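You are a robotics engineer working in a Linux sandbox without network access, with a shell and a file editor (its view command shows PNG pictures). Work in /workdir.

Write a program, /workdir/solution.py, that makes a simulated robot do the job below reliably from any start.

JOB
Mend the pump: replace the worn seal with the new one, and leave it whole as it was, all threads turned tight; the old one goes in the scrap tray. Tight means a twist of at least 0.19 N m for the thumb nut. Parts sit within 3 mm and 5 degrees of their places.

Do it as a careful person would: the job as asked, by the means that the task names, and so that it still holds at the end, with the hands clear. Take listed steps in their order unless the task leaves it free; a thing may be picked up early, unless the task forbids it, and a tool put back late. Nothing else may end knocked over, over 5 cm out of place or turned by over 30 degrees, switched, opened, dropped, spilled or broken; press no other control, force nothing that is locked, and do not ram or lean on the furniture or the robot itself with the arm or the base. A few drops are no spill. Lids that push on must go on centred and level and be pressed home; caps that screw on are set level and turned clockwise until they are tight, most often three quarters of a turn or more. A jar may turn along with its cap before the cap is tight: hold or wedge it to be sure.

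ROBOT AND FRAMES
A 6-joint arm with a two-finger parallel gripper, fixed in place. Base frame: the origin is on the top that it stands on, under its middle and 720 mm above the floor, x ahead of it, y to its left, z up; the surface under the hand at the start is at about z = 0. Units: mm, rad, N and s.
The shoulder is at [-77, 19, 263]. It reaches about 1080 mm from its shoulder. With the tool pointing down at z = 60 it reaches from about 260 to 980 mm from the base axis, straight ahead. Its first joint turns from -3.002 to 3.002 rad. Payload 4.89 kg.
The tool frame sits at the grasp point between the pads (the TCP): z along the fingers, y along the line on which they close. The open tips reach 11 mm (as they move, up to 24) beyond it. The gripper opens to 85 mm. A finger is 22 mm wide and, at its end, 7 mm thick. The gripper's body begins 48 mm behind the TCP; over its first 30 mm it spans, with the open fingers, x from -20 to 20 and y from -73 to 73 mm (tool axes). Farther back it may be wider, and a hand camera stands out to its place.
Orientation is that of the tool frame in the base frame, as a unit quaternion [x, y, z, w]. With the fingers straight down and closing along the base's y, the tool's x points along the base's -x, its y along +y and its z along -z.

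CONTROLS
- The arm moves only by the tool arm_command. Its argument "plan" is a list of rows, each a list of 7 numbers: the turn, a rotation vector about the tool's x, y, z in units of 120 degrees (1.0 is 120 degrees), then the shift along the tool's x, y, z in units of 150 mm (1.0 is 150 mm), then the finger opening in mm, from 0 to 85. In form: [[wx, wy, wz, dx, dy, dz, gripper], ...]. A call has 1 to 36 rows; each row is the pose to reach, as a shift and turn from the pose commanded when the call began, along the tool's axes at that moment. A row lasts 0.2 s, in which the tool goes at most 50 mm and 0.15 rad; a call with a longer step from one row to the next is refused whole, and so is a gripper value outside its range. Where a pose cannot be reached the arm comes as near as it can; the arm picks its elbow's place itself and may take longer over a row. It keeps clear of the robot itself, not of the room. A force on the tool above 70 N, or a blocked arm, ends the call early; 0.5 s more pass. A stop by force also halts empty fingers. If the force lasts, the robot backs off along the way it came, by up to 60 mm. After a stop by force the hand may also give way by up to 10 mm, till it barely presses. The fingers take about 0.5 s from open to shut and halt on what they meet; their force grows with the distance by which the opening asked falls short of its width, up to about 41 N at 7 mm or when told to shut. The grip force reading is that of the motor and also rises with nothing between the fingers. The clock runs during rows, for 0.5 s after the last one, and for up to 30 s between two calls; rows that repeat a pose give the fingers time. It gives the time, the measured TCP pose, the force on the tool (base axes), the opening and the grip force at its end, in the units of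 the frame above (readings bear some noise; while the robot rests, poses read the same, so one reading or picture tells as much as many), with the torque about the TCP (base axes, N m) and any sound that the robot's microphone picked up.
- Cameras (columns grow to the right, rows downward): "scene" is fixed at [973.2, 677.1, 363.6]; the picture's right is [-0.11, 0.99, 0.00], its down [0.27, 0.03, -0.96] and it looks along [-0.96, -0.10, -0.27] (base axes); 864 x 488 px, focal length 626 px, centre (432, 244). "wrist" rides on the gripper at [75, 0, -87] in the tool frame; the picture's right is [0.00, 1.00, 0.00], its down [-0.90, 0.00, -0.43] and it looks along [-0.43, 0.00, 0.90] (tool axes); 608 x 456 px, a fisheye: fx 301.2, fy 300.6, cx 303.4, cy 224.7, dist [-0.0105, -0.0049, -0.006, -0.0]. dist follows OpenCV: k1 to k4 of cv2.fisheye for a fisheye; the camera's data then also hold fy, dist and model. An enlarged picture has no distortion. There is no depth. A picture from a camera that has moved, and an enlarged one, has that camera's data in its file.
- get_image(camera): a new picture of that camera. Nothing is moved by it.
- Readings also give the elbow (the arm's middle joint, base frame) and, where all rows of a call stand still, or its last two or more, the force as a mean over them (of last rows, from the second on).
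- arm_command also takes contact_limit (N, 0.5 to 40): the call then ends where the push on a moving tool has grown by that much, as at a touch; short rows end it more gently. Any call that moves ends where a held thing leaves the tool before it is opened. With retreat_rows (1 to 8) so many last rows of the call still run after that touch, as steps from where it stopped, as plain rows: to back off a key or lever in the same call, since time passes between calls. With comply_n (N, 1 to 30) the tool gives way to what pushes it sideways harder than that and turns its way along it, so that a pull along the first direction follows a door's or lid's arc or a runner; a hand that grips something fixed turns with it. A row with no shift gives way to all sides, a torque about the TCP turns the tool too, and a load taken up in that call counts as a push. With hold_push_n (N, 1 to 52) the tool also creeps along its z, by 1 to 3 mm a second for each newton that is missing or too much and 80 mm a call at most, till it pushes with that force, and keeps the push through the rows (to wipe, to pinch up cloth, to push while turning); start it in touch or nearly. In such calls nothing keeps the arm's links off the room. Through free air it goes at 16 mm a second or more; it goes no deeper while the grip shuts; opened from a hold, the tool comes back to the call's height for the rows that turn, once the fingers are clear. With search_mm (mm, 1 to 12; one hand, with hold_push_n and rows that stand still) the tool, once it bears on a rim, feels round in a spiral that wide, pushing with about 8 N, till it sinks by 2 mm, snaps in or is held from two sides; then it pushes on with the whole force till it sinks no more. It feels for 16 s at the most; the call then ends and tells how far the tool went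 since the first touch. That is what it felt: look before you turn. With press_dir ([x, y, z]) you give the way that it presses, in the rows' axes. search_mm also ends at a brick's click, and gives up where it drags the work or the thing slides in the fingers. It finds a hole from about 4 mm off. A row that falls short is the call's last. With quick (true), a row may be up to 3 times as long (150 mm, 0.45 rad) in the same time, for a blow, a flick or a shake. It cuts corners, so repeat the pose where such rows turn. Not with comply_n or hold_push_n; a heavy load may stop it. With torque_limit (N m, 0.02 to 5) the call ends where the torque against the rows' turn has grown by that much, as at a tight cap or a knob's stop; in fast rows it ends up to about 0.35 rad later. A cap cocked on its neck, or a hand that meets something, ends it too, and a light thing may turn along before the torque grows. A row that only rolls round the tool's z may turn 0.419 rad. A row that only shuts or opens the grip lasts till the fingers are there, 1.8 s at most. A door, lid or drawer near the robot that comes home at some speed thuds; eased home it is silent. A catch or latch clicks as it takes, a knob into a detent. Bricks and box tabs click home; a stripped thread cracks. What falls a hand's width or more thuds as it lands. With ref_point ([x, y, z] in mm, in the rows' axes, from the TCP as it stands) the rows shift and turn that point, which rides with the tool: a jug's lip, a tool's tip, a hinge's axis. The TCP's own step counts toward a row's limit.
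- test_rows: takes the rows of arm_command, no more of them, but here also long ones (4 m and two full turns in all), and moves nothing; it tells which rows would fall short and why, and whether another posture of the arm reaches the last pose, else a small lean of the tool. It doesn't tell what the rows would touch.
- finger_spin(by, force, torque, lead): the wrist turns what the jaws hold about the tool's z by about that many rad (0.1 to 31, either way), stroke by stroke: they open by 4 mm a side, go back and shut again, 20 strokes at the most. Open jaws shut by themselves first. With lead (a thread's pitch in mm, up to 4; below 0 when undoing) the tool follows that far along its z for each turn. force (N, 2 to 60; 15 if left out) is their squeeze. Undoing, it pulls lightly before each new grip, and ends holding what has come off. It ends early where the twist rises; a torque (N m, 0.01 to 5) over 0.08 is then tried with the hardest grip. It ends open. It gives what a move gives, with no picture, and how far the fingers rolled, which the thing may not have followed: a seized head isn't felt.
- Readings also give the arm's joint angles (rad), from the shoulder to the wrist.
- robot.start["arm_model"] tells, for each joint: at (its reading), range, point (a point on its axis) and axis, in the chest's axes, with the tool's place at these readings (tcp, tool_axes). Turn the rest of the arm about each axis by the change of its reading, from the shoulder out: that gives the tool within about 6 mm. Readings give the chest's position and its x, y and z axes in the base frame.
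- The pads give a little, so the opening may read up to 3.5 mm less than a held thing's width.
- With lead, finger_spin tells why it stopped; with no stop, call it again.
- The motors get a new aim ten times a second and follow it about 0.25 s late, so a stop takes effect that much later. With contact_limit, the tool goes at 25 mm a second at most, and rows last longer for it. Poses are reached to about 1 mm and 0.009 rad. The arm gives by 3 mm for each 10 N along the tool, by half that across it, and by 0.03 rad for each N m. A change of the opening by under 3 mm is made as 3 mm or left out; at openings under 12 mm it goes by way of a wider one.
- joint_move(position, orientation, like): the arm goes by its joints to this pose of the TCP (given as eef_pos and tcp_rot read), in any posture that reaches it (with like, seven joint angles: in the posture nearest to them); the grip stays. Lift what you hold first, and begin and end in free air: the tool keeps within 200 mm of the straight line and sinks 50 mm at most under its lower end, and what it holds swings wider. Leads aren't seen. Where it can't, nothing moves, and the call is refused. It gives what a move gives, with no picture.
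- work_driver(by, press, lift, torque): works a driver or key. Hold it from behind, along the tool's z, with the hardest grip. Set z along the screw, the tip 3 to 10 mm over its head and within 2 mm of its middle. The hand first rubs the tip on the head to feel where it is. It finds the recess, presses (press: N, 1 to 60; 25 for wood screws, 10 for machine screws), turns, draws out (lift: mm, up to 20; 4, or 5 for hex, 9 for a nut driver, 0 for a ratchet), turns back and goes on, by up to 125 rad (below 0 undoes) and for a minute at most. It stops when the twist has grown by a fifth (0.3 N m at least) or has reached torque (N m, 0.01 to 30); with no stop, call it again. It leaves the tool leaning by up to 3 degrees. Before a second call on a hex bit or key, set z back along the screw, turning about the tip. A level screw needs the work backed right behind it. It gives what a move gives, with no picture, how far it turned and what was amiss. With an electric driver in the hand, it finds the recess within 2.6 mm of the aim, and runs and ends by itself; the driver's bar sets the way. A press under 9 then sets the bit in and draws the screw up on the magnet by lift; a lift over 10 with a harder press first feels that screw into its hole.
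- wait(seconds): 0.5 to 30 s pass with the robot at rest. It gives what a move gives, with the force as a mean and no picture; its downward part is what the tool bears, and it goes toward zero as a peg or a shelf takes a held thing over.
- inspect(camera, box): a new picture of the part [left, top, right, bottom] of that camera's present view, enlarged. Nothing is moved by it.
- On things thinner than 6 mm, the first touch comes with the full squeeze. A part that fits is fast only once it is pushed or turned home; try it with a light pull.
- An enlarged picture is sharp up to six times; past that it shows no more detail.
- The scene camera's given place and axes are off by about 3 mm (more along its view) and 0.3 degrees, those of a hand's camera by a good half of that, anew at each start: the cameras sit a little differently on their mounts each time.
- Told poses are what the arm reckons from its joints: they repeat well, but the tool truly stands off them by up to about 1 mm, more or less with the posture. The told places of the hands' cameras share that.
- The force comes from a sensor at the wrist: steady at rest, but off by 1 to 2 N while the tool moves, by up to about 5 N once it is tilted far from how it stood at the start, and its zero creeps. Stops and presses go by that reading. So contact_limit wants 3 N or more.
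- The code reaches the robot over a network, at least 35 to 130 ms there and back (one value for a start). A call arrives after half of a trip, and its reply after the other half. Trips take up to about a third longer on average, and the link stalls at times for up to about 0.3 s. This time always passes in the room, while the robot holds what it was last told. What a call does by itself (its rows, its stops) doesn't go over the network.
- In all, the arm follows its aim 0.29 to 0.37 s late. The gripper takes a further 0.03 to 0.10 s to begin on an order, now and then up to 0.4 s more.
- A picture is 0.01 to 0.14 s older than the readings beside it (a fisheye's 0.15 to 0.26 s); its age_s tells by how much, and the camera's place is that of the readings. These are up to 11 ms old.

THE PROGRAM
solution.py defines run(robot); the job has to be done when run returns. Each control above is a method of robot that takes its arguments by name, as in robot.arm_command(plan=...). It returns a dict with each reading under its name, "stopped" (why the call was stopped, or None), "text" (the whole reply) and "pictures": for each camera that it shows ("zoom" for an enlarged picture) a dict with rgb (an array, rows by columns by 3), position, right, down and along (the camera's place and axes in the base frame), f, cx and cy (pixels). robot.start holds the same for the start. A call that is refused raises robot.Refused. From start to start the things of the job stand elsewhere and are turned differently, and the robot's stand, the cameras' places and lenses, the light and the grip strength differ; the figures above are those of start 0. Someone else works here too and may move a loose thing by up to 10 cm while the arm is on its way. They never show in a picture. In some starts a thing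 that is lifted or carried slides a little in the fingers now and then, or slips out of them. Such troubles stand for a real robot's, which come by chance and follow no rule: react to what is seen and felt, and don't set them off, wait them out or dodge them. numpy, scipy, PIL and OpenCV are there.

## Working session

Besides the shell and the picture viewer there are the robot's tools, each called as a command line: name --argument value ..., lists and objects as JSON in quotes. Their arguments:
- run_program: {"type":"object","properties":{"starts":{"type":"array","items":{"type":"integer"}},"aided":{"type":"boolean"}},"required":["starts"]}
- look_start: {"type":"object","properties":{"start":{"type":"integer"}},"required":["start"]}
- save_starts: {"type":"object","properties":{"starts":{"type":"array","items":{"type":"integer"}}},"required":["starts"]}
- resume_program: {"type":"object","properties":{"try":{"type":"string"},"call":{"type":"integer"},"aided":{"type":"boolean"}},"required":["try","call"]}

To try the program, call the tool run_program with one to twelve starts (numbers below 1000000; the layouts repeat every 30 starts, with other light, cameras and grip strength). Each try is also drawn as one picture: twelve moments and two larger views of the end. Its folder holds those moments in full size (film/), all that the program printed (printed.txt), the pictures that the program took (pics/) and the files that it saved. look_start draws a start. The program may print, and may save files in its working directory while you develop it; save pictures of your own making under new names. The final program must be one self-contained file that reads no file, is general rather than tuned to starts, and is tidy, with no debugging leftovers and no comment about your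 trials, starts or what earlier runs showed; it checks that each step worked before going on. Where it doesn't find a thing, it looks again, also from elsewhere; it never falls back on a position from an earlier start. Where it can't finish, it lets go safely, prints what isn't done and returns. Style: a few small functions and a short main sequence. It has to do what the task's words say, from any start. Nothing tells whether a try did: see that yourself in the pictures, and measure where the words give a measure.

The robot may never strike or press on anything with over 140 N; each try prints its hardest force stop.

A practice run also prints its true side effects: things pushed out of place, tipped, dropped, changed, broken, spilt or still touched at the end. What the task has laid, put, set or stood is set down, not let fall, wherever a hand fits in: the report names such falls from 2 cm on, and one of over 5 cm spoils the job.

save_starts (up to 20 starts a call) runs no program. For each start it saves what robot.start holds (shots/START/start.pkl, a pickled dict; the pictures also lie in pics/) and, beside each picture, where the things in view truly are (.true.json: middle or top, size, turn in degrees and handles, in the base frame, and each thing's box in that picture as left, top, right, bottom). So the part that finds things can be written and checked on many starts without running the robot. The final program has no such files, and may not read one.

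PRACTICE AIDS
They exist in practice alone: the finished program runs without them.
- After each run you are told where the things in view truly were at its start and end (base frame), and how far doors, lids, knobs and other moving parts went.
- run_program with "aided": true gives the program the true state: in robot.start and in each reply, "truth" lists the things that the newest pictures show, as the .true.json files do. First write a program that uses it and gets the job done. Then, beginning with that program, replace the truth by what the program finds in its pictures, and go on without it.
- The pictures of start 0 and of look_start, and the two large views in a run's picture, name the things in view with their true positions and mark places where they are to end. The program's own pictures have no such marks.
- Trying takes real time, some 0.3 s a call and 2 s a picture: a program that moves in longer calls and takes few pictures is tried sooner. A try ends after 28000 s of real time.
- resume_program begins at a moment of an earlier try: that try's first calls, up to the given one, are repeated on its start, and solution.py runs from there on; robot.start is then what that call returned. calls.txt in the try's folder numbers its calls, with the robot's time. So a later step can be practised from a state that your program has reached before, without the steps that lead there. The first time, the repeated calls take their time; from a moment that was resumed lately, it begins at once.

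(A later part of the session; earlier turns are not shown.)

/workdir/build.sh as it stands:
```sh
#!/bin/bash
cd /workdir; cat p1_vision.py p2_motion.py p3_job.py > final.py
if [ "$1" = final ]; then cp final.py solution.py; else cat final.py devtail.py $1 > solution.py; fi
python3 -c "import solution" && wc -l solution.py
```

```bash
cd /workdir && cat p3_job.py
```

```text
# ---------------------------------------------------------------- finding things

# Blocks in the pump's frame, mirrored in x: middle x, half length, half width, top.
BASE_BLOCKS = [(0, 75, 50, 10), (0, 40, 23, BODY_TOP)]
HEAD_BLOCKS = [(0, 38, 18, HEAD_TOP)]
PIN_BLOCKS = [(0, 5, 5, PLUNGER_TOP), (STUD_X, 3, 3, STUD_TOP)]
FITTING_BLOCKS = [(0, 8, 27, 70), (STUD_X, 13, 13, HEAD_TOP + 15)]
# Where the camera goes to look around, in the pump's frame.
OUTLOOKS = [(0, -150), (0, 30), (-180, -60), (180, -60), (-150, -260), (150, -260), (0, -360)]
CLOSING_IN = (2, 1.5, 1, 0.6, 0.6, 0.35, 0.35)     # how far edges are sought in each round of a fit


def search_views(arm):
    """The scene camera's picture, then the hand camera's from places round the base."""
    yield View(arm.robot.get_image(camera="scene")["pictures"]["scene"])
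    start = azimuth(arm.pose.p)
    for swing in (0, -0.5, 0.5, 0):
        arm.go(down(450 * heading(start + swing) + (OUTLOOK + 50) * Z, start + swing + np.pi))
        yield arm.look()
        yield View(arm.robot.get_image(camera="scene")["pictures"]["scene"])


def find_pump(arm):
    """The pump's pose to a few mm, checked from above."""
    arm.rise(OUTLOOK + 30)
    for view in search_views(arm):
        guess = spot_pump(view)
        if guess:
            arm.go(down(guess.p + (OUTLOOK + 30) * Z, azimuth(guess.p) + np.pi))
            guess = spot_pump(arm.look()) or guess
            poses = [level(guess.p, guess.yaw + flip + off * 0.04) for flip in (0, np.pi) for off in range(-5, 6)]
            pose, share = fit_model(arm.zoom(guess.p + STUD_TOP * Z, 65), PUMP_EDGES, poses, 14, (4, 4, 5, 0, 0, 0.05))
            if share > 0.55:
                return level([*pose.p[:2], 0], pose.yaw)
    raise Trouble("the pump was not found")


def side_views(arm, pump):
    """Pairs of close pictures of the pump's top, from opposite sides."""
    for off in (0, 0.5, -0.5):
        views = []
        for side in (SQUARE, -SQUARE):
            arm.go(down(pump.p + (HOVER + 10) * Z, pump.yaw + side + off), exact=True)
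            views.append(arm.zoom(pump.p + STUD_TOP * Z, 62))
        yield views


def calibrate(arm, pump):
    """Views from two sides fix both the pump's pose and the camera's place on the hand."""
    for views in side_views(arm, pump):
        seen = [fit_model(view, PUMP_EDGES, [pump], 9, (3, 3, 3, 0, 0, 0.03))[0].p for view in views]
        rough = level(np.mean(seen, 0) * [1, 1, 0], pump.yaw)
        shift = Pose(views[0].camera.R.inv().apply(rough.p - seen[0]))
        for view in views:
            view.camera *= shift
        pose, matched, offset = fit_edges(views, PUMP_EDGES, rough, (3, 3, 0, 0, 0, 0.03), CLOSING_IN, mount_error=2.0)
        if matched.mean() > 0.62:
            arm.mount *= shift * Pose(offset)
            return pose
    raise Trouble("the pump could not be measured")


class Bench:
    """What stands where, as far as it has been seen."""

    def __init__(self, arm):
        self.arm = arm
        self.pump = calibrate(arm, find_pump(arm))
        self.front = self.pump.yaw - SQUARE
        self.studs = self.pump.at([-STUD_X * X, STUD_X * X])
        self.cells = self.pump.at(grid(np.arange(-420, 420, CELL), np.arange(-420, 170, CELL)))
        self.head_on = True
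        self.overview = self.bare = self.tray = self.left = None
        self.dealt_with, self.blocked = [], []     # places of nuts to pass over; grasps that failed

    def height(self, points, blocks, margin=0.0):
        x, y, _ = np.moveaxis(abs(self.pump.inv().at(points)), -1, 0)
        return np.max([top * (abs(x - middle) < long + margin) * (y < wide + margin)
                       for middle, long, wide, top in blocks], 0)

    def ground(self, points):
        in_tray = self.tray is not None and apart(points, self.tray) < 55
        return np.maximum(self.height(points, BASE_BLOCKS + HEAD_BLOCKS * self.head_on), TRAY_FLOOR * in_tray)

    def look_from(self, x, y):
        """Put the camera high over this place of the pump's frame, keeping the hand well before the leaflet."""
        place = self.pump.at([x, min(y + self.arm.mount.p[0], 110), 0])
        self.arm.rise(HOVER)
        self.arm.opening = 85
        place = np.clip(apart(place, 0), 430, 920) * heading(azimuth(place))
        with suppress(OutOfReach):      # a view from short of there will do
            self.arm.go(down(place + OUTLOOK * Z, self.front))

    def views(self):
        for number, place in enumerate(OUTLOOKS):
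            self.look_from(*place)
            view = self.arm.look()
            if number == 0:
                self.overview, self.bare = view, view.bare()
            yield view

    def blobs(self, view, kind):
        """The middles of the patches that have this part's colour and about its size.

        The head's only colour is its arrow, which may lie face down, so anything of its size counts too."""
        cells = self.cells + (self.ground(self.cells) + kind.half)[..., None] * Z
        colour = view.mask(kind.colour)
        for mask, least, most in [(colour, 3, 20), (1 - view.bare(), 19, 36)] if kind is HEAD else [(colour, 4.5, 20)]:
            depth = view.patches(mask, cells)
            deepest = ndimage.maximum_filter(depth, 11)
            peaks, count = ndimage.label((depth > 0.8 * deepest) & (depth > least) & (deepest < most))
            yield from (cells[peaks == k + 1].mean(0) for k in range(count))

    def measure(self, kind, point, *guesses):
        """The pose of the part at about this point, or None if it is not there."""
        reach = 0.7 * kind.radius
        view = self.arm.zoom(point, kind.radius + reach + 12)
        pose, share = fit_model(view, kind.edges, [*attitudes(kind, point), *guesses], reach)
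        # A nut's underside has faint edges, and the head's plain sides are easily mistaken.
        if share < (0.4 if kind is NUT and pose.tilt > 3 else 0.7 if kind is HEAD and pose.tilt > 1 else 0.5):
            return None
        alike = {NUT: NEW_SEAL, NEW_SEAL: NUT}.get(kind)
        if share < 0.75 and alike and fit_model(view, alike.edges, attitudes(alike, point), reach)[1] > share:
            return None
        if self.left and apart(pose.p, self.left.p) < 20 and pose.axis @ self.left.axis < -0.8:
            return pose * Pose(0 * Z, turn(np.pi * X))    # its ends were told apart better in the fingers
        return pose

    def find(self, kind, near=None):
        """The part's pose, seen alike from two places, which a drawing of it would not be."""
        for view in self.views():
            points = sorted(self.blobs(view, kind), key=lambda p: apart(p, self.pump.p if near is None else near))
            if near is not None:    # glare can hide a part's colour
                points.insert(sum(apart(p, near) < 20 for p in points), near)
            for point in [p for p in points if all(apart(p, other) > 15 for other in self.dealt_with)]:
                x, y, _ = self.pump.inv().at(point)
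                if apart(point, self.arm.pose.p) > 170:
                    self.look_from(x, y)
                first = self.measure(kind, point)
                if first:
                    self.look_from(x + np.copysign(100, x), y)
                    second = self.measure(kind, first.p, first)
                    if second and np.linalg.norm(second.p - first.p) < 10:
                        return second
        raise Trouble(f"the {kind.name} was not found")

    def spot_tray(self, view):
        """The middle of the scrap tray's floor, or None if it is not in view."""
        depth = view.patches(view.mask("red"), self.cells + 14 * Z)
        return self.cells[depth > 0.8 * depth.max()].mean(0) + TRAY_FLOOR * Z if depth.max() > 28 else None

    def find_tray(self):
        for view in self.views():
            self.tray = self.spot_tray(view)
            if self.tray is not None:
                return self.tray
        raise Trouble("the scrap tray was not found")

    def free_spot(self, kind):
        """Bare bench with room for the part and the fingers: the head before the pump, small parts out of its way."""
        room = ndimage.distance_transform_edt(self.overview.sample(self.bare, self.cells) > 0.5, CELL)
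        x, y, _ = np.moveaxis(self.pump.inv().at(self.cells), -1, 0)
        aside = 0 if kind is HEAD else np.copysign(140, self.pump.inv().at(self.arm.pose.p)[0])
        cost = np.hypot(x - aside, y + 130) + 10 * np.maximum(kind.opening / 2 + 32 - room, 0)
        handy = (y < -105) & (y > -230) & (abs(apart(self.cells, 0) - 630) < 260)
        cost[~handy | (room < kind.opening / 2 + 10)] = np.inf
        if np.isinf(cost.min()):
            raise Trouble(f"there is no room for the {kind.name}")
        return self.cells.reshape(-1, 3)[cost.argmin()]

    def crowding(self, tool, kind, part):
        """How awkward this pose of the hand is: near the pump, its leaflet, other things or the arm's limits."""
        points = tool.at(hand_outline(kind.opening))
        pump = self.height(points, BASE_BLOCKS + PIN_BLOCKS + (HEAD_BLOCKS + FITTING_BLOCKS) * self.head_on, 3)
        leaflet = 2 * (self.pump.inv().at(points)[:, 1] - max(70, self.pump.inv().at(part)[1] + 13))
        low = points[(points[:, 2] < 35) & (apart(points, part) > kind.radius + 25)]
        clutter = np.sum(self.overview.sample(self.bare, low) < 0.5)
        again = sum(max(1 - apart(tool.at(20 * Z), old.at(20 * Z)) / 12 - 2 * abs(np.sin(tool.yaw - old.yaw)), 0)
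                    for old in self.blocked)
        strained = np.cos(tool.yaw - azimuth(tool.p)) > 0.85 or not 400 < apart(tool.at(-WRIST_BACK * Z), 0) < REACH
        return (0.2 * np.clip(np.maximum(pump, leaflet) - points[:, 2], 0, 10).sum() + 0.5 * clutter
                + 20 * (again + strained) + 40 * abs(tool.R.apply(Y)[2]) - np.cos(tool.yaw - self.front))


# ---------------------------------------------------------------- handling parts

def foot(kind, part):
    """The height of a part's lowest point."""
    return part.at(kind.edges[:, 0])[:, 2].min()


def span(kind, part, tool):
    """The part's width between the fingers."""
    return 2 * (kind.half if abs(part.axis @ tool.R.apply(Y)) > 0.7 else kind.radius)


def grasp(bench, kind, part, yaw, lean, aside=0.0):
    """A pose of the tool for gripping a part, with the fingertips just clear of what it lies on."""
    tool = down(part.p, yaw)
    _, along, up = (tool.inv() * part).R.apply(X)
    if kind is HEAD and abs(up) > 0.1:      # one of its ends rests on something
        tool *= Pose(0 * Z, turn(np.arctan(up / along) * X))
    tool *= Pose(0 * Z, turn(lean * Y)) * Pose((4 * abs(lean) - kind.grip) * Z + aside * X)
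    tips = tool.at(hand_outline(2 * kind.radius))[:, 2].min()
    return tool.raised(max(max(foot(kind, part), bench.ground(part.p)) + 1 - tips, 0))


def grasps(bench, kind, part, asides=(0,)):
    """Tool poses that would grip a part, each with its awkwardness.

    A round part that is not upright is gripped across its level diameter, if possible by a hand that leans
    toward its top, so that leaning the other way turns it over.  One on its rim may be taken by its faces.
    Beside the pump the fingers may have to close along its wall instead, which swings the part round."""
    lean = min(part.tilt / 2, np.pi / 4) * (part.tilt > {HEAD: 0.6, WORN_SEAL: np.pi}.get(kind, 0.2))
    if kind is HEAD:
        yaws = part.yaw + np.array([-SQUARE, SQUARE])
    elif np.sin(part.tilt) < 0.2:
        yaws = bench.front + np.arange(24) * np.pi / 12
    else:
        yaws = azimuth(part.axis) + np.arange(0, 4, 1 if np.sin(part.tilt) > 0.95 else 2) * SQUARE
    beside_pump = kind is not HEAD and apart(part.p, bench.pump.p) < 80
    for yaw in [*yaws, *bench.front + np.arange(4 * beside_pump) * SQUARE]:
        for angle, aside in {(lean, 0), (-lean, 0), *((0, aside) for aside in asides)}:
            tool = grasp(bench, kind, part, yaw, angle, aside)
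            misfit = aside ** 2 / 10 + 25 * abs(wrap(yaws - yaw)).min() - 10 * (tool.inv() * part).tilt
            cost = bench.crowding(tool, kind, part.p) + misfit
            if abs(angle) > 0.6:
                cost += min(bench.crowding(grasp(bench, kind, part, yaw, -angle), kind, part.p), 4)
            yield tool, cost


def choose_grasp(bench, kind, part):
    """The least awkward grasp that has bare ground under the fingers."""
    view = bench.arm.look()
    bare = view.bare()

    def room(tool):
        across = np.arange(span(kind, part, tool) / 2 + 5, kind.opening / 2 + 10)
        under = tool.at(grid(np.arange(-12, 13), np.append(across, -across), kind.grip))
        if bench.ground(part.p) == TRAY_FLOOR:      # keep off the tray's walls
            return -max(apart(under, bench.tray).max() - 42, 0) / 10
        return view.sample(bare, under).mean()

    return min(grasps(bench, kind, part, (0, -4, 4, -7, 7)), key=lambda g: g[1] - 40 * room(g[0]))[0]


def grip_on(bench, kind, part):
    arm = bench.arm
    tool = choose_grasp(bench, kind, part)
    bench.blocked.append(tool)      # until it has worked
    arm.opening = kind.opening
    arm.hover(tool)
    stopped = arm.move(tool.raised(25), step=5, contact_limit=10) or arm.touch(tool)
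    if not stopped or arm.pose.p[2] < tool.p[2] + 3:
        arm.grip(0, kind)
        if -4 < arm.width - span(kind, part, tool) < 1.4:
            bench.blocked.pop()
            return
        arm.grip(kind.opening)
    raise Astray(f"the fingers met something beside the {kind.name}")


def lift(arm, height=HOVER):
    """Draw the gripped part up off whatever it sits on."""
    if arm.move(arm.pose.raised(max(height - arm.pose.p[2], 8)), step=5, contact_limit=20):
        kind = arm.holding
        arm.grip(kind.opening)
        raise Astray(f"the {kind.name} is stuck")


def look_in_hand(arm):
    """Measure how the part sits in the fingers now."""
    kind, was = arm.holding, arm.held
    view = arm.zoom(arm.pose.at(was.p), kind.radius + 18)
    view.camera = arm.mount
    swings = np.arange(-4, 5) * 0.2
    if kind is not HEAD and abs(was.axis @ (arm.mount.p - was.p)) > 60:     # an end faces the camera: which one?
        swings = np.append(swings, swings + np.pi)
    poses = [Pose(was.p + deeper * Z, turn(swing * Y) * was.R) for deeper in (-4, 0, 4) for swing in swings]
    pose, share = fit_model(view, kind.edges, poses, 8, (3, 1, 4, 0.03, 0.15, 0.02))
    if share < 0.5:
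        raise Astray(f"the {kind.name} cannot be made out in the fingers")
    arm.held = pose


def held_lean(arm):
    """How far the held part is swung from upright between the fingers."""
    x, y, z = arm.held.axis
    return np.arctan2(-x, -z) if abs(y) < 0.7 else 0.0


def aim(arm, place, yaw):
    """The tool's pose that stands the held part at a place, the head with its front toward yaw.

    The part is to stand upright; if the hand cannot lean that far, on its rim or else upside down."""
    lean = held_lean(arm)
    spin = azimuth(arm.held.R.apply(-Y)) if arm.holding is HEAD and abs(lean) < 0.5 else 0.0
    lean -= np.sign(lean) * SQUARE * np.ceil(abs(lean) / SQUARE - 0.6)
    return down(place, yaw) * Pose(arm.held.p, turn(np.clip(lean, -0.8, 0.8) * Y) * turn(spin * Z)).inv()


def carry(bench, goal):
    """Take the held part to above a pose, keeping low where the bench is open and the hand is upright."""
    arm = bench.arm

    def height(point):
        near = apart(bench.studs, point).min() < arm.holding.radius + 55 or bench.pump.inv().at(point)[1] > 40
        return HOVER if near or min(arm.pose.tilt, goal.tilt) < 2.5 else LOW

    for z, leg in [(z, list(leg)) for z, leg in groupby(np.linspace(arm.pose.p, goal.p, 100), height)]:
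        if abs(arm.pose.p[2] - z) > 3:
            arm.go(arm.pose.raised(z - arm.pose.p[2]))
        arm.go(Pose(np.append(leg[-1][:2], z), goal.R))


def release(arm):
    arm.grip(arm.holding.opening)
    arm.rise(HOVER)


def lower(bench, tool):
    """Lower the held part at about this pose of the tool until something bears it, and let go."""
    arm = bench.arm
    arm.go(tool.raised(25))
    if not arm.touch(tool.raised(-12)):
        raise Trouble(f"nothing bears the {arm.holding.name}")
    bench.left = arm.pose * arm.held
    release(arm)


def set_down(bench, floor):
    """Stand the held part on this point of the bench or the tray, so that it is easy to pick up again."""
    arm, kind = bench.arm, bench.arm.holding
    place = floor + kind.half * Z

    def awkwardness(tool):
        return bench.crowding(tool, kind, place) + min(cost for _, cost in grasps(bench, kind, tool * arm.held))

    yaws = [bench.front] if kind is HEAD else bench.front + np.arange(12) * np.pi / 6
    tool = min((aim(arm, place, yaw) for yaw in yaws), key=awkwardness)
    carry(bench, tool)
    lower(bench, tool)


def park(bench):
    """Set the held part down on the bench.  One that is being turned over stays on its spot if there is room."""
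    arm, kind = bench.arm, bench.arm.holding
    here = np.append(arm.pose.at(arm.held.p)[:2], kind.half)
    tool = aim(arm, here, arm.pose.yaw)
    if arm.pose.tilt < 2.5 and bench.ground(here) == 0 and bench.crowding(tool.raised(8), kind, here) < 5:
        lower(bench, tool)
    else:
        set_down(bench, bench.free_spot(kind))


def let_go(bench):
    """Set down whatever is still held: on a free spot, or else right below the hand."""
    arm = bench.arm
    with suppress(Trouble):
        if arm.holding:
            park(bench)
    with suppress(Astray):
        if arm.holding:
            arm.touch(arm.pose.raised(-arm.pose.p[2]), step=4)
            release(arm)


def scrap(bench):
    """Lay the held part in the tray, checking from above that the tray still stands there."""
    arm = bench.arm
    for _ in range(3):
        arm.hover(down(bench.tray + HOVER * Z, bench.front))
        seen, expected = bench.spot_tray(arm.look()), bench.tray
        if seen is None:
            break
        bench.tray = seen
        if apart(seen, expected) < 20:
            return set_down(bench, seen)
    raise Astray("the scrap tray has moved")


def seat(bench, place, yaw, pin_top):
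    """Lower the held part over its pins until it bears at its place."""
    arm, kind = bench.arm, bench.arm.holding
    depth = pin_top - (place[2] - kind.half)
    slack = min(depth / 2, 4)

    def gap():
        return arm.pose.at(arm.held.p)[2] - place[2]

    def straight_aim():
        if arm.held.tilt < np.pi - 0.15 or abs(arm.held.p[0]) > 6:
            raise Astray(f"the {kind.name} sits askew in the fingers")
        return aim(arm, place, yaw)

    for _ in range(3):
        carry(bench, straight_aim())
        look_in_hand(arm)
        tool = straight_aim()
        arm.go(tool.raised(depth + 5), exact=True)
        arm.touch(tool.raised(-5))
        if gap() > slack:
            arm.send([(0 * Z, 0 * Z)] * 3, hold_push_n=8, search_mm=2.5)
        if -3.5 < gap() < slack:
            return
        lift(arm)
    raise Astray(f"the {kind.name} does not go on")


# ---------------------------------------------------------------- threads

def regrip(arm, stud, height, wrist):
    """Let go of the nut at this height on its stud, roll the wrist back and grip it again.

    Gives the twist that the sensor read while the hand was free."""
    arm.grip(NUT.opening - 4)
    arm.roll(wrist - arm.wrist)
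    arm.go(down(stud + (height + NUT.grip + 0.5) * Z, arm.pose.yaw))
    zero = arm.twist
    arm.grip(0, NUT)
    return zero


def comes_off(arm):
    return not arm.touch(arm.pose.raised(8), step=1)


def unscrew(bench, stud, height):
    """Turn a nut up its stud, stroke by stroke, until a light pull lifts it."""
    arm = bench.arm
    arm.opening = NUT.opening
    arm.hover(down(stud + HOVER * Z, bench.front))
    arm.go(down(stud + HOVER * Z, bench.front))
    for _ in range(14):
        regrip(arm, stud, min(height, NUT_LOOSE), WRIST_END)
        arm.roll(-WRIST_END - arm.wrist, PITCH)
        height += PITCH * WRIST_END / np.pi
        if height > NUT_LOOSE - 0.5 and comes_off(arm):
            return
    raise Trouble("a thumb nut does not come undone")


def final_twist(arm, stud, height):
    """Twist a nut that has met the head in small steps.  Tells whether it is tight."""
    zero, most = regrip(arm, stud, height, 0.0), 0.0
    for _ in range(16):
        arm.roll(0.04)
        most = max(most, arm.twist - zero)
        if most > 0.3:
            break
    return most > 0.24


def screw_on(bench, stud):
    """Set the held nut on its stud, run it down and turn it tight."""
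    arm = bench.arm
    seat(bench, stud + NUT_LOOSE * Z, bench.front, STUD_TOP)
    height, about = NUT_LOOSE, arm.held.p
    for _ in range(12):
        start = arm.wrist
        met = arm.roll(WRIST_END - start, PITCH, 0.4 if height > NUT_TIGHT + 1.3 else 0.17, about, torque_limit=0.1)
        height, about = max(height - PITCH * (arm.wrist - start) / (2 * np.pi), NUT_TIGHT), 0 * Z
        if met and final_twist(arm, stud, height):
            return release(arm)
        regrip(arm, stud, height, -WRIST_END)
    if comes_off(arm):
        raise Astray("the thumb nut has not caught its thread")
    raise Trouble("a thumb nut does not turn tight")


# ---------------------------------------------------------------- the job

def take(bench, kind, part):
    """Pick a part up from where it was seen, unscrewing a nut that is on a stud."""
    arm, bench.left = bench.arm, None
    stud = min(bench.studs, key=lambda s: apart(s, part.p))
    if kind is NUT and apart(stud, part.p) < 6:
        unscrew(bench, stud, max(NUT_TIGHT, part.p[2] - 2.5))
        arm.held = Pose((NUT.grip + 0.5) * Z, turn(np.pi * X))
    else:
        gap = foot(kind, part) - bench.ground(part.p)
        if gap < (6 if part.tilt > 0.2 else 0):     # heights are what pictures tell worst
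            part = part.raised(-gap)
        grip_on(bench, kind, part)
        arm.held = arm.pose.inv() * part
    lift(arm, HOVER if part.p[2] > BODY_TOP else arm.pose.p[2] + 20)
    look_in_hand(arm)


def bring(bench, kind, near, deliver, arrived):
    """Take a part and deliver it, again if need be, until it is seen to have arrived.  Gives its place.

    A part that has fallen into place is set down anew, unless the fingers cannot get at it there."""
    arm, delivered, bench.blocked = bench.arm, False, []
    for _ in range(20):
        try:
            part = bench.find(kind, near)
            if arrived(part) and (delivered or len(bench.blocked) > 3):
                return part.p
            delivered = False
            take(bench, kind, part)
            deliver()
            delivered = True
        except Astray as astray:
            print(f"Trying again: {astray}.")
            let_go(bench)
        near = arm.pose.at(kind.grip * Z)
        near[2] = bench.ground(near) + kind.half
    raise Trouble(f"the {kind.name} could not be brought to its place")


def take_off(bench, kind, place):
    return bring(bench, kind, place, lambda: park(bench), lambda part: part.p[2] < 35 and part.tilt < 0.3)


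def sits_at(part, place):
    return apart(part.p, place) < 5 and abs(part.p[2] - place[2]) < 4.5 and part.tilt < 0.3


def put_on(bench, kind, near, place, yaw, pin_top):
    def deliver():
        seat(bench, place, yaw, pin_top)
        release(bench.arm)

    bring(bench, kind, near, deliver,
          lambda part: sits_at(part, place) and (kind is not HEAD or abs(wrap(part.yaw - bench.pump.yaw)) < 0.08))


def scrap_worn_seal(bench, near):
    return bring(bench, WORN_SEAL, near, lambda: scrap(bench),
                 lambda part: apart(part.p, bench.find_tray()) < 50 and part.p[2] < 22)


def check_pump(bench):
    """Both nuts have to stand as low as they did at first."""
    bench.arm.rise(HOVER + 10)
    for views in side_views(bench.arm, bench.pump):
        pose, matched, _ = fit_edges(views, NUT_TOPS, bench.pump, (2, 2, 3, 0, 0.02, 0.02), CLOSING_IN)
        if matched.mean() > 0.5 and np.linalg.norm(pose.p - bench.pump.p) < 1.5:
            return
    raise Trouble("the pump does not look as it did")


def mend(bench):
    """The steps of the job; each is named once it is done."""
    seal_seat = bench.pump.at((BODY_TOP + NEW_SEAL.half) * Z)
    head_seat = bench.pump.at((BODY_TOP + HEAD.half) * Z)
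    for stud in bench.studs:
        bench.dealt_with.append(take_off(bench, NUT, stud + NUT_TIGHT * Z))
    nuts, bench.dealt_with = bench.dealt_with, []
    yield
    bench.head_on = False
    head = take_off(bench, HEAD, head_seat)
    yield
    scrap_worn_seal(bench, seal_seat)
    yield
    put_on(bench, NEW_SEAL, None, seal_seat, bench.front - SQUARE, PLUNGER_TOP)
    yield
    put_on(bench, HEAD, head, head_seat, bench.front, STUD_TOP)
    bench.head_on = True
    yield
    for stud, nut in zip(bench.studs, nuts):
        bring(bench, NUT, nut, lambda: screw_on(bench, stud), lambda part: sits_at(part, stud + NUT_TIGHT * Z))
        bench.dealt_with.append(stud)
    check_pump(bench)
    yield


def withdraw(arm, bench):
    """Set down what is still held and take the hand clear."""
    with suppress(Trouble, arm.robot.Refused):
        if arm.holding:
            lift(arm)
            let_go(bench)
    with suppress(Trouble, arm.robot.Refused):
        arm.rise(HOVER)
        arm.go(down([*arm.pose.p[:2], OUTLOOK], arm.pose.yaw))


def run(robot):
    arm, bench = Arm(robot), None
    steps = ["nuts off", "head off", "worn seal in the scrap tray", "new seal on", "head on", "nuts on and tight"]
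    try:
        bench = Bench(arm)
        for _ in mend(bench):
            steps.pop(0)
        print("The pump is mended.")
    except (Trouble, robot.Refused) as trouble:
        print(f"Stopped: {trouble}.  Not done: {', '.join(steps)}.")
    finally:
        withdraw(arm, bench)
```

```bash
cd /workdir && cat p1_vision.py
```

```text
"""Replace the pump's seal: nuts off, head off, worn seal to the scrap tray,
new seal on, head on, nuts on and tight.  Units: mm, rad, N, N m."""
from collections import defaultdict
from contextlib import suppress
from dataclasses import dataclass
from functools import cache
from itertools import groupby

import cv2
import numpy as np
from scipy import ndimage
from scipy.spatial.transform import Rotation as Rot

X, Y, Z = np.eye(3)
SQUARE = np.pi / 2

# The pump's frame: on the bench under the plunger, x along the studs, y where the head's arrow points.
STUD_X = 28.0
BODY_TOP, HEAD_TOP, STUD_TOP = 50.0, 74.0, 84.0
PLUNGER_TOP, NUT_TIGHT, NUT_LOOSE = 66.0, 81.5, 87.7
PITCH, TRAY_FLOOR = 1.0, 4.0
CELL = 2.0              # the mesh of the bench's map
# Hue, its spread and the least saturation.
COLOURS = {"yellow": (45, 17, 0.27), "red": (0, 13, 0.42), "pale red": (4, 20, 0.25),
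           "brown": (17, 11, 0.3), "blue": (208, 18, 0.4)}


class Trouble(Exception):
    """A step could not be done."""


class Astray(Trouble):
    """Things are not as they were thought to be, so the step needs a new look."""


class OutOfReach(Astray):
    """The arm fell short of a pose."""


# ---------------------------------------------------------------- geometry

@dataclass
class Pose:
    p: np.ndarray
    R: Rot = Rot.identity()

    def at(self, points):
        points = np.asarray(points, float)
        return self.p + points @ self.R.as_matrix().T

    def __mul__(self, other):
        return Pose(self.at(other.p), self.R * other.R)

    def inv(self):
        return Pose(-self.R.inv().apply(self.p), self.R.inv())

    def raised(self, by):
        return Pose(self.p + by * Z, self.R)

    @property
    def yaw(self):
        return azimuth(self.R.apply(X))

    @property
    def axis(self):
        return self.R.apply(Z)

    @property
    def tilt(self):
        return np.arccos(np.clip(self.axis[2], -1, 1))


def turn(vector):
    return Rot.from_rotvec(vector)


def level(p, yaw=0.0):
    return Pose(np.array(p, float), turn(yaw * Z))


def wrap(angle):
    return (angle + np.pi) % (2 * np.pi) - np.pi


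def heading(angle):
    return np.array([np.cos(angle), np.sin(angle), 0.0])


def azimuth(vector):
    return np.arctan2(vector[1], vector[0])


def apart(a, b):
    """Level distance."""
    return np.linalg.norm((np.asarray(a) - b)[..., :2], axis=-1)


def grid(xs, ys, z=0.0):
    x, y = np.meshgrid(xs, ys)
    return np.stack([x, y, np.full(x.shape, float(z))], -1)


# ---------------------------------------------------------------- shapes
# An edge model has a row per point: place, tangent and two normals.  With equal normals the edge shows
# whenever its face does; with unequal ones only as an outline, when one face is turned away.

def circle(radius, z, normals=((0, 1), (0, 1)), x=0.0, n=48):
    """The normals are given as (outward, upward)."""
    out = np.array([heading(a) for a in np.arange(n) * 2 * np.pi / n])
    return np.stack([radius * out + [x, 0, z], np.cross(Z, out), *(r * out + up * Z for r, up in normals)], 1)


def over_studs(radius, z, n=48):
    return np.concatenate([circle(radius, z, x=x, n=n) for x in (-STUD_X, STUD_X)])


def turned(profile, rings):
    """A round part: the corners of its outline from the top down and the rings on its ends, as (radius, z)."""
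    (radius, shoulder), (_, hip) = profile[1:3]
    normals = [(0, 1), *(np.diff(profile, axis=0)[:, ::-1] * [-1, 1]), (0, -1)]
    wall = [[radius * heading(a) + z * Z, Z, heading(a - np.pi / 48), heading(a + np.pi / 48)]
            for a in np.arange(48) * np.pi / 24 for z in np.arange(hip + 0.5, shoulder, 1.2)]
    return np.concatenate([wall] + [circle(*corner, normals[k:k + 2]) for k, corner in enumerate(profile)]
                          + [circle(r, z, [(0, np.sign(z))] * 2) for r, z in rings])


def outline(corners, z, step=2.0):
    rows = []
    for a, b in zip(corners, np.roll(corners, -1, 0)):
        length = np.hypot(*(b - a))
        along = np.append(b - a, 0) / length
        rows += [[np.append(a, z) + s * along, along, Z, Z] for s in np.arange(step / 2, length, step)]
    return np.array(rows)


def rectangle(x, y):
    return np.array([[-x, -y], [x, -y], [x, y], [-x, y]], float)


@dataclass(eq=False)
class Kind:
    name: str
    edges: np.ndarray   # about the part's middle, z up
    colour: str
    radius: float       # half the width at which it is gripped
    half: float         # half its height
    grip: float         # the TCP's height over its middle
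    opening: float


ARROW = outline(np.array([[-2.6, -13], [2.6, -13], [2.6, 2.7], [7, 2.7], [0, 13], [-7, 2.7], [-2.6, 2.7]]), 12, step=1)
SEAL_EDGES = turned([(10.4, 5.5), (11, 4.9), (11, -4.9), (10.4, -5.5)],
                    [(5.07, 5.5), (6.75, 5.5), (9.05, 5.5), (10.3, 5.5), (10.3, -5.5), (5.07, -4.9)])
NUT_EDGES = turned([(11.6, 7.5), (12.3, 6.7), (12.3, -2.3), (7.9, -7.5)],
                   [(3.3, 7.5), (11.6, 7.5), (11.5, -2.7), (7.9, -7.5), (4.05, -7.5), (3.3, -6.8)])
HEAD_SIDE = [outline(rectangle(38, 12), 18, step=4), circle(7.5, 26, n=12)]
HEAD_FACES = [[outline(rectangle(38, 18), 12), over_studs(3.6, 12, n=24), ARROW], HEAD_SIDE,
              [outline(rectangle(38, 18), 12), over_studs(4.95, 12, n=24), circle(13, 12)], HEAD_SIDE]
HEAD_EDGES = np.concatenate([np.concatenate(face) @ turn(quarters * SQUARE * X).as_matrix()
                             for quarters, face in enumerate(HEAD_FACES)])
NUT_TOPS = np.concatenate([over_studs(radius, HEAD_TOP + 15) for radius in (3.3, 11.6)])
PUMP_EDGES = np.concatenate([NUT_TOPS, ARROW + [(HEAD_TOP - 12) * Z, 0 * Z, 0 * Z, 0 * Z]])

NEW_SEAL = Kind("new seal", SEAL_EDGES, "yellow", 11.0, 5.5, 20.0, 36)
WORN_SEAL = Kind("worn seal", SEAL_EDGES, "brown", 11.0, 5.5, 20.0, 36)
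NUT = Kind("thumb nut", NUT_EDGES, "yellow", 12.4, 7.5, 19.5, 38)
HEAD = Kind("pump head", HEAD_EDGES, "pale red", 38.0, 12.0, 8.0, 85)


# ---------------------------------------------------------------- pictures

class View:
    """A picture with its lens and its camera's pose."""

    def __init__(self, picture, camera=None):
        axes = np.array([picture[k] for k in ("right", "down", "along")])
        self.camera = camera or Pose(np.array(picture["position"], float), Rot.from_matrix(axes.T))
        self.lens = picture
        self.rgb = picture["rgb"].astype(np.float32) / 255

    def project(self, points):
        lens = self.lens
        x, y, z = np.moveaxis(self.camera.inv().at(points), -1, 0)
        if "dist" in lens:
            r = np.hypot(x, y) + 1e-9
            t = np.arctan2(r, z)
            scale = t * np.polyval([*lens["dist"][::-1], 1], t * t) / r
        else:
            scale = 1 / np.maximum(z, 1e-3)
        return np.stack([lens["cx"] - 0.5 + lens["f"] * x * scale,
                         lens["cy"] - 0.5 + lens.get("fy", lens["f"]) * y * scale], -1)

    def pixels_per_mm(self, point):
        return self.lens["f"] / np.linalg.norm(point - self.camera.p)

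    def sample(self, image, points):
        """The image's values where these points show; 0 outside of it."""
        return pick_pixels(image, self.project(points))

    def mask(self, colour):
        """Where the picture has this colour, once its greys are balanced."""
        rgb = cv2.GaussianBlur(self.rgb, (0, 0), 0.7)
        _, saturation, value = cv2.split(cv2.cvtColor(rgb, cv2.COLOR_RGB2HSV))
        grey = np.median(rgb[(saturation < 0.35) & (value > 0.25)], 0)
        hue, saturation, value = cv2.split(cv2.cvtColor(rgb / grey, cv2.COLOR_RGB2HSV))
        middle, spread, least = COLOURS[colour]
        return np.float32((abs((hue - middle + 180) % 360 - 180) < spread) & (saturation > least) & (value > 0.3))

    def slopes(self, blur):
        """Colour gradients across columns and rows, per blur width."""
        lab = cv2.GaussianBlur(cv2.cvtColor(self.rgb, cv2.COLOR_RGB2Lab), (0, 0), blur)
        return [cv2.Sobel(lab, -1, dx, 1 - dx, scale=blur / 8) for dx in (1, 0)]

    def patches(self, mask, cells):
        """How deep each cell of a grid lies within a patch of the mask."""
        return ndimage.distance_transform_edt(ndimage.binary_fill_holes(self.sample(mask, cells) > 0.5), CELL)

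    def bare(self):
        """Where the picture shows plain surface."""
        return np.float32((np.linalg.norm(np.dstack(self.slopes(1.2)), axis=2) < 2) & (self.mask("red") < 0.5))


def pick_pixels(image, uv):
    flat = uv.reshape(-1, 2).astype(np.float32)
    rows = np.pad(flat, ((0, 1024 - len(flat) % 1024), (0, 0))).reshape(-1, 1024, 2)
    values = cv2.remap(image, rows, None, cv2.INTER_LINEAR)
    return values.reshape(-1, *image.shape[2:])[:len(flat)].reshape(*uv.shape[:-1], *image.shape[2:])


def seen_edges(view, edges, pose):
    """The model's points that face the camera, and their edges' normals in the picture."""
    sight = pose.inv().at(view.camera.p) - edges[:, 0]
    sight /= np.linalg.norm(sight, axis=1, keepdims=True)
    a, b = np.einsum("nkj,nj->kn", edges[:, 2:], sight)
    edges = edges[(a * b < 0) | ((a == b) & (a > 0.3))]
    along = view.project(pose.at(edges[:, 0] + 0.1 * edges[:, 1])) - view.project(pose.at(edges[:, 0]))
    along /= np.linalg.norm(along, axis=1, keepdims=True) + 1e-9
    return edges[:, 0], along[:, ::-1] * [1, -1]


def edge_strength(gradients, uv, normals):
    """The change across an edge at these pixels, less the change along it."""
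    gx, gy = (pick_pixels(g, uv) for g in gradients)
    nx, ny = normals[..., :1], normals[..., 1:]
    return np.linalg.norm(gx * nx + gy * ny, axis=-1) - np.linalg.norm(gy * nx - gx * ny, axis=-1)


def match_edges(view, gradients, edges, pose, reach):
    """For each visible model point the picture's edge within reach (mm): points, normals, pixels, weights."""
    points, normals = seen_edges(view, edges, pose)
    uv = view.project(pose.at(points))
    offsets = np.linspace(-1, 1, 21) * max(reach * view.pixels_per_mm(pose.p), 1.5)
    strength = edge_strength(gradients, uv[:, None] + offsets[:, None] * normals[:, None], normals[:, None])
    inner = strength[:, 1:-1]
    peaks = np.where((inner >= strength[:, :-2]) & (inner > strength[:, 2:]), np.maximum(inner, 0), 0)
    best = 1 + np.argmax(peaks * (1 - 0.5 * np.linspace(-1, 1, 19) ** 2), 1)
    before, top, after = (strength[np.arange(len(uv)), best + k] for k in (-1, 0, 1))
    found = peaks.max(1) > 0
    fine = np.where(found, 0.5 * (after - before) / np.maximum(2 * top - before - after, 1e-6), 0)
    shift = offsets[best] + fine * (offsets[1] - offsets[0])
    return points, normals, uv + shift[:, None] * normals, found * np.clip((top - 0.6) / 1.5, 0, 1)


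def fit_edges(views, edges, pose, freedom, reaches, mount_error=1e-6):
    """Refine a model's pose on the pictures' edges.

    freedom: how far the pose may be off, in shift and turn.  mount_error: how far the camera may be off.
    Gives the pose, the weight with which each edge point was found in place, and the camera's offset
    along its own axes."""
    sigma = np.append(np.maximum(freedom, 1e-6), [mount_error] * 3)
    gradients = [v.slopes(max(0.9, 0.1 * v.pixels_per_mm(pose.p))) for v in views]

    def placed(x, offset=0):
        return Pose(pose.p + x[:3] - offset, turn(x[3:6]) * pose.R)

    def misses(x):
        return np.concatenate([
            ((v.project(placed(x, v.camera.R.apply(x[6:])).at(points)) - uv) * normals).sum(1) / v.pixels_per_mm(pose.p)
            for v, (points, normals, uv, _) in zip(views, matches)])

    x = np.zeros(9)
    for reach in reaches:
        matches = [match_edges(v, g, edges, placed(x, v.camera.R.apply(x[6:])), reach)
                   for v, g in zip(views, gradients)]
        clear = np.concatenate([m[3] for m in matches])
        miss = misses(x)
        jacobian = np.stack([misses(x + 1e-4 * e) - miss for e in np.eye(9)], 1) / 1e-4
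        step = np.zeros(9)
        for _ in range(4):
            weight = clear / (1 + ((miss + jacobian @ step) / (reach / 3)) ** 2) / 0.3 ** 2
            step = -np.linalg.solve(jacobian.T * weight @ jacobian + np.diag(sigma ** -2),
                                    jacobian.T * weight @ miss + x / sigma ** 2)
        x += step
    return placed(x), clear * (np.abs(misses(x)) < 0.25), x[6:]


def best_guesses(view, edges, poses, reach):
    """Slide each guessed pose across the picture; of each tilt, the few whose edges match best."""
    step = max(0.7, reach / 20)
    gradients = view.slopes(max(1.0, step / 2 * view.pixels_per_mm(poses[0].p)))
    steps = np.arange(-reach, reach + 0.1, step)
    shifts = grid(steps, steps).reshape(-1, 3)
    ranked = defaultdict(list)
    for pose in poses:
        points, normals = (a[::1 + len(a) // 70] for a in seen_edges(view, edges, pose))
        middle = pose.at(points.mean(0))
        slide = view.project(middle + shifts) - view.project(middle)
        strength = edge_strength(gradients, view.project(pose.at(points)) + slide[:, None], normals[None])
        score = np.clip(strength / 4, 0, 1).sum(1) / (len(points) + 10)
        ranked[round(pose.tilt, 1)].append((score.max(), Pose(pose.p + shifts[score.argmax()], pose.R)))
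    return [pose for alike in ranked.values() for _, pose in sorted(alike, key=lambda r: -r[0])[:3]]


def fit_model(view, edges, poses, reach, freedom=(3, 3, 5, 0.15, 0.15, 0.1)):
    """The best fit that any of these guesses leads to, and the share of its edges that match."""
    fits = [fit_edges([view], edges, pose, freedom, (1, 0.8, 0.6, 0.6, 0.35, 0.35))
            for pose in best_guesses(view, edges, poses, reach)]
    pose, matched, _ = max(fits, key=lambda fit: np.sum(fit[1] - 0.4))
    return pose, matched.sum() / max(len(matched), 60)


def attitudes(kind, point):
    """The ways in which a loose part may lie there."""
    if kind is HEAD:
        return [level(point, yaw) * Pose(rise * Z, turn(roll * X)) for yaw in np.arange(0, 2 * np.pi, 0.08)
                for roll, rise in ((0, 0), (SQUARE, 14), (np.pi, 0))]
    leaning = [Pose(point + 4 * Z, turn(tilt * heading(way)))
               for tilt in (0.35, 0.7, 1.05, SQUARE, 2.4) for way in np.arange(0, 2 * np.pi, 0.2)]
    return leaning + [Pose(point + rise * Z, turn(flip * X)) for rise in (0, 8) for flip in (0, np.pi)]


def spot_pump(view):
    """The pump's rough pose, but for a half turn: two brass nuts over a blue plate.  None if it isn't in view."""
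    yellow, blue = view.mask("yellow"), view.mask("blue")
    cells = grid(np.arange(-1000, 1000, 4), np.arange(-1000, 1000, 4)).reshape(-1, 3)
    nuts = cells[(view.sample(yellow, cells + STUD_TOP * Z) > 0.5) & (apart(cells, 0) < 1000)]
    inside = np.concatenate([outline(rectangle(71, 46), z, step=10)[:, 0] for z in (5, 10)])
    outside = outline(rectangle(86, 61), 5, step=10)[:, 0]
    best, pose = 0.2, None
    for yaw in np.arange(0, np.pi, 0.05) if len(nuts) else ():
        middles = nuts + STUD_X * heading(yaw)
        middles = middles[view.sample(yellow, middles + STUD_X * heading(yaw) + STUD_TOP * Z) > 0.5]
        if len(middles):
            on, off = (view.sample(blue, middles[:, None] + turn(yaw * Z).apply(p)).mean(1) for p in (inside, outside))
            score = on - 1.5 * off
            if score.max() > best:
                best, pose = score.max(), level(middles[score.argmax()], yaw)
    return pose
```

```bash
cd /workdir && cat p2_motion.py; cat devtail.py
```

```text
# ---------------------------------------------------------------- the arm

WRIST_END = 2.8         # the wrist rolls between this angle and its negative
WRIST_BACK, REACH = 240.0, 945.0    # the wrist's distance behind the TCP, and at most from the base's axis
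LOW, HOVER, OUTLOOK = 60.0, 125.0, 300.0    # the TCP's heights: over the bench, over the pump, looking around


def down(p, yaw):
    """The tool pointing down with its camera toward yaw; it leans outward where that would be out of reach."""
    p = np.asarray(p, float)
    lean = np.arcsin(np.clip((apart(p, 0) + 0.2 * p[2] - REACH) / WRIST_BACK, 0, 0.6))
    return Pose(p, turn(lean * np.cross(heading(azimuth(p)), Z)) * turn(yaw * Z) * turn(np.pi * X))


@cache
def hand_outline(opening):
    """Points on the fingers, the gripper and its camera, in the tool's frame."""
    pad, tip = opening / 2, np.interp(opening, [25, 35, 50, 76, 85], [24, 23, 21, 14.5, 11])
    slices = [(0, 11, pad + 7, tip), (0, 11, pad + 13, tip - 20), (0, 14, pad + 27, -20), (0, 20, 73, -50),
              (18, 74, 22, -78), (25, 78, 40, -105), (0, 45, 45, -150)]
    return np.concatenate([outline(rectangle(x, y), z, step=5)[:, 0] + middle * X for middle, x, y, z in slices])


class Arm:
    """Moves, grips and pictures.  While it holds a part, each move checks that the part is still there."""

    def __init__(self, robot):
        self.robot, self.opening, self.gripped, self.knocks = robot, 85.0, 0.0, 0
        self.holding = self.held = None     # the kind of part in the fingers, and its pose in the tool's frame
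        self.note(robot.start)
        self.lens = robot.start["pictures"]["wrist"]
        self.mount = self.pose.inv() * View(self.lens).camera

    def note(self, reply):
        self.pose = Pose(np.array(reply["eef_pos"], float), Rot.from_quat(reply["tcp_rot"]))
        self.wrist, self.width = reply["joint angles"][-1], reply["gripper_width"]
        self.twist = reply["ft_torque"][2]
        return reply

    def send(self, rows, **limits):
        """Run rows of (turn, shift).  Tells whether the call was stopped."""
        plan = [[float(v) for v in (*w / np.radians(120), *d / 150, self.opening)] for w, d in rows]
        stopped = self.note(self.robot.arm_command(plan=plan, **limits))["stopped"]
        if self.holding and self.width < max(self.gripped - 5, 5):
            kind = self.holding
            self.grip(kind.opening)     # the fingers may have shut on a pin instead
            raise Astray(f"the {kind.name} is not in the fingers")
        return bool(stopped)

    def move(self, goal, step, **limits):
        """Go straight to a pose, rolling the way that the wrist allows.  Tells whether it was stopped."""
        for _ in range(20):
            coming = self.wrist + wrap(azimuth(goal.p) - azimuth(self.pose.p))
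            roll = wrap(coming + self.pose.yaw - goal.yaw) - coming
            lean = (self.pose.R.inv() * goal.R * turn(-roll * Z)).as_rotvec()
            roll = np.clip(coming + roll, -2.95, 2.95) - coming
            shift = self.pose.inv().at(goal.p)
            count = int(max(np.linalg.norm(shift) / step, (abs(roll) + np.linalg.norm(lean)) / 0.14)) + 1
            shares = np.minimum(np.arange(1, min(count + 1, 20) + 1) / count, 1)
            if self.send([((turn(s * lean) * turn(s * roll * Z)).as_rotvec(), s * shift) for s in shares], **limits):
                return True
            if shares[-1] == 1:
                break
        if np.linalg.norm(goal.p - self.pose.p) > 12:
            raise OutOfReach("a place is out of reach")
        return False

    def go(self, goal, exact=False):
        for _ in range(2 if exact else 1):
            if self.move(goal, 20 if self.holding else 40):
                self.knocks += 1
                raise (Astray if self.knocks < 2 else Trouble)("the arm met something on its way")

    def rise(self, height):
        """Go straight up; a leaning tool is put upright if the arm gets in its own way."""
        if self.pose.p[2] < height - 3:
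            try:
                self.go(self.pose.raised(height - self.pose.p[2]))
            except OutOfReach:
                self.go(down([*self.pose.p[:2], height], self.pose.yaw))

    def hover(self, goal):
        """Go up and across, till the tool is above a pose."""
        self.rise(HOVER)
        self.go(goal.raised(max(HOVER - goal.p[2], 0)))

    def touch(self, goal, step=2):
        """Creep toward a pose.  Tells whether something stopped the tool."""
        return self.move(goal, step, contact_limit=5)

    def grip(self, opening, kind=None):
        self.opening, self.holding, self.gripped = opening, kind, 0.0
        self.send([(0 * Z, 0 * Z)])
        self.gripped = self.width

    def roll(self, angle, lead=0.0, step=0.4, about=0 * Z, **limits):
        """Roll about a line along the tool through this point of it, following a thread with that lead."""
        angles = np.linspace(0, angle, int(abs(angle) / step) + 2)[1:]
        rows = [(a * Z, about - turn(a * Z).apply(about) + a / (2 * np.pi) * lead * Z) for a in angles]
        return self.send(rows, **limits)

    def look(self):
        reply = self.robot.get_image(camera="wrist")
        return View(reply["pictures"]["wrist"], self.pose * self.mount)

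    def zoom(self, point, radius):
        """An enlarged picture of what lies around a point."""
        self.note(self.robot.wait(seconds=0.5))
        whole = View(self.lens, self.pose * self.mount)
        size = whole.rgb.shape[1::-1]
        half = np.clip(radius * whole.pixels_per_mm(point), size[0] / 12, min(size) / 2)
        middle = np.clip(whole.project(point), half, size - half)
        reply = self.robot.inspect(camera="wrist", box=[int(v) for v in (*middle - half, *middle + half)])
        return View(reply["pictures"]["zoom"], self.pose * self.mount)


# ---- dev tracing
np.set_printoptions(precision=1, suppress=True, linewidth=200)
_A = {}
def _f(x):
    if isinstance(x, Pose): return f'<{x.p} y{np.degrees(x.yaw):.1f} t{np.degrees(x.tilt):.1f}>'
    if isinstance(x, Kind): return x.name
    if isinstance(x, (np.ndarray, bool, int, str, type(None))): return str(x)
    if isinstance(x, (float, np.floating)): return f'{x:.2f}'
    if isinstance(x, (tuple, list)) and len(x) < 7: return '(' + ' '.join(map(_f, x)) + ')'
    return ''
def _log(*a):
    with open('trace.txt', 'a') as f: print(_A.get('clock'), f'c{_A.get("n", 0)}', *a, file=f)
def _trace(owner, name, args=True, extra=None):
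    fn = owner[name] if isinstance(owner, dict) else getattr(owner, name)
    def g(*a, **k):
        try: r = fn(*a, **k)
        except Trouble as e:
            _log(name, 'RAISED', e); raise
        _log(name, *([_f(x) for x in a] if args else []), '->', _f(r), extra(*a) if extra else ''); return r
    if isinstance(owner, dict): owner[name] = g
    else: setattr(owner, name, g)
_note = Arm.note
def _n(self, reply):
    _A['clock'] = reply['clock']; _A['arm'] = self; _A['n'] = _A.get('n', -1) + 1
    t = reply.get('text', '')
    if reply.get('stopped') or 'out of reach' in t or 'sound' in t or 'search' in t or 'felt' in t:
        _log('   !', ' | '.join(l[:150] for l in t.split('\n') if not l.startswith(('chest', 'elbow', 'joint', 'mean', 'clock', 'tcp_rot'))))
    return _note(self, reply)
Arm.note = _n
_G = globals()
_trace(_G, 'fit_model', False)
for _k in ('find_pump', 'bring', 'choose_grasp', 'set_down', 'unscrew', 'check_pump', 'grip_on'): _trace(_G, _k)
_trace(_G, 'calibrate', False, lambda a, p: f'mount {a.mount.p}')
_trace(_G, 'look_in_hand', False, lambda a: f'lean {np.degrees(held_lean(a)):.1f} w {a.width}')
_trace(_G, 'seat', True, lambda b, p, *_: f'err {b.arm.pose.at(b.arm.held.p) - p}')
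_trace(_G, 'final_twist', True, lambda a, *_: f'twist {a.twist}')
for _k in ('find', 'spot_tray'): _trace(Bench, _k)
_fe = fit_edges
def fit_edges(views, *a, **k):
    r = _fe(views, *a, **k)
    if len(views) == 2: _log('two views', _f(r[0]), f'{r[1].mean():.2f}')
    return r
_rg = regrip
def regrip(arm, stud, h, w):
    z = _rg(arm, stud, h, w)
    if w == 0: _log('zero', z)
    return z
_pk = park
def park(bench):
    arm, kind = bench.arm, bench.arm.holding
    if arm.pose.tilt < 2.5:
        here = np.append(arm.pose.at(arm.held.p)[:2], kind.half); tool = aim(arm, here, arm.pose.yaw)
        _log('in place?', _f(tool), f'{bench.crowding(tool.raised(8), kind, here):.1f}', bench.pump.inv().at(here))
    return _pk(bench)
```

```bash
cd /workdir && python3 - <<'E'
s=open('p3_job.py').read()
old='"""The steps of the job; each is named once it is done."""'
assert s.count(old)==1
open('p3_job.py','w').write(s.replace(old,'"""The steps of the job; it yields after each."""'))
E
./build.sh final && grep -nE "open\(|truth|trace|imwrite|\.save\(" solution.py; python3 -m pyflakes solution.py 2>/dev/null; awk 'length>120' solution.py | wc -l; md5sum solution.py | tee final.md5; mkdir -p final_copy && cp solution.py p1_vision.py p2_motion.py p3_job.py final_copy/
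```

```text
1057 solution.py
0
873539771812f36600e34929b7671ef3  solution.py
```

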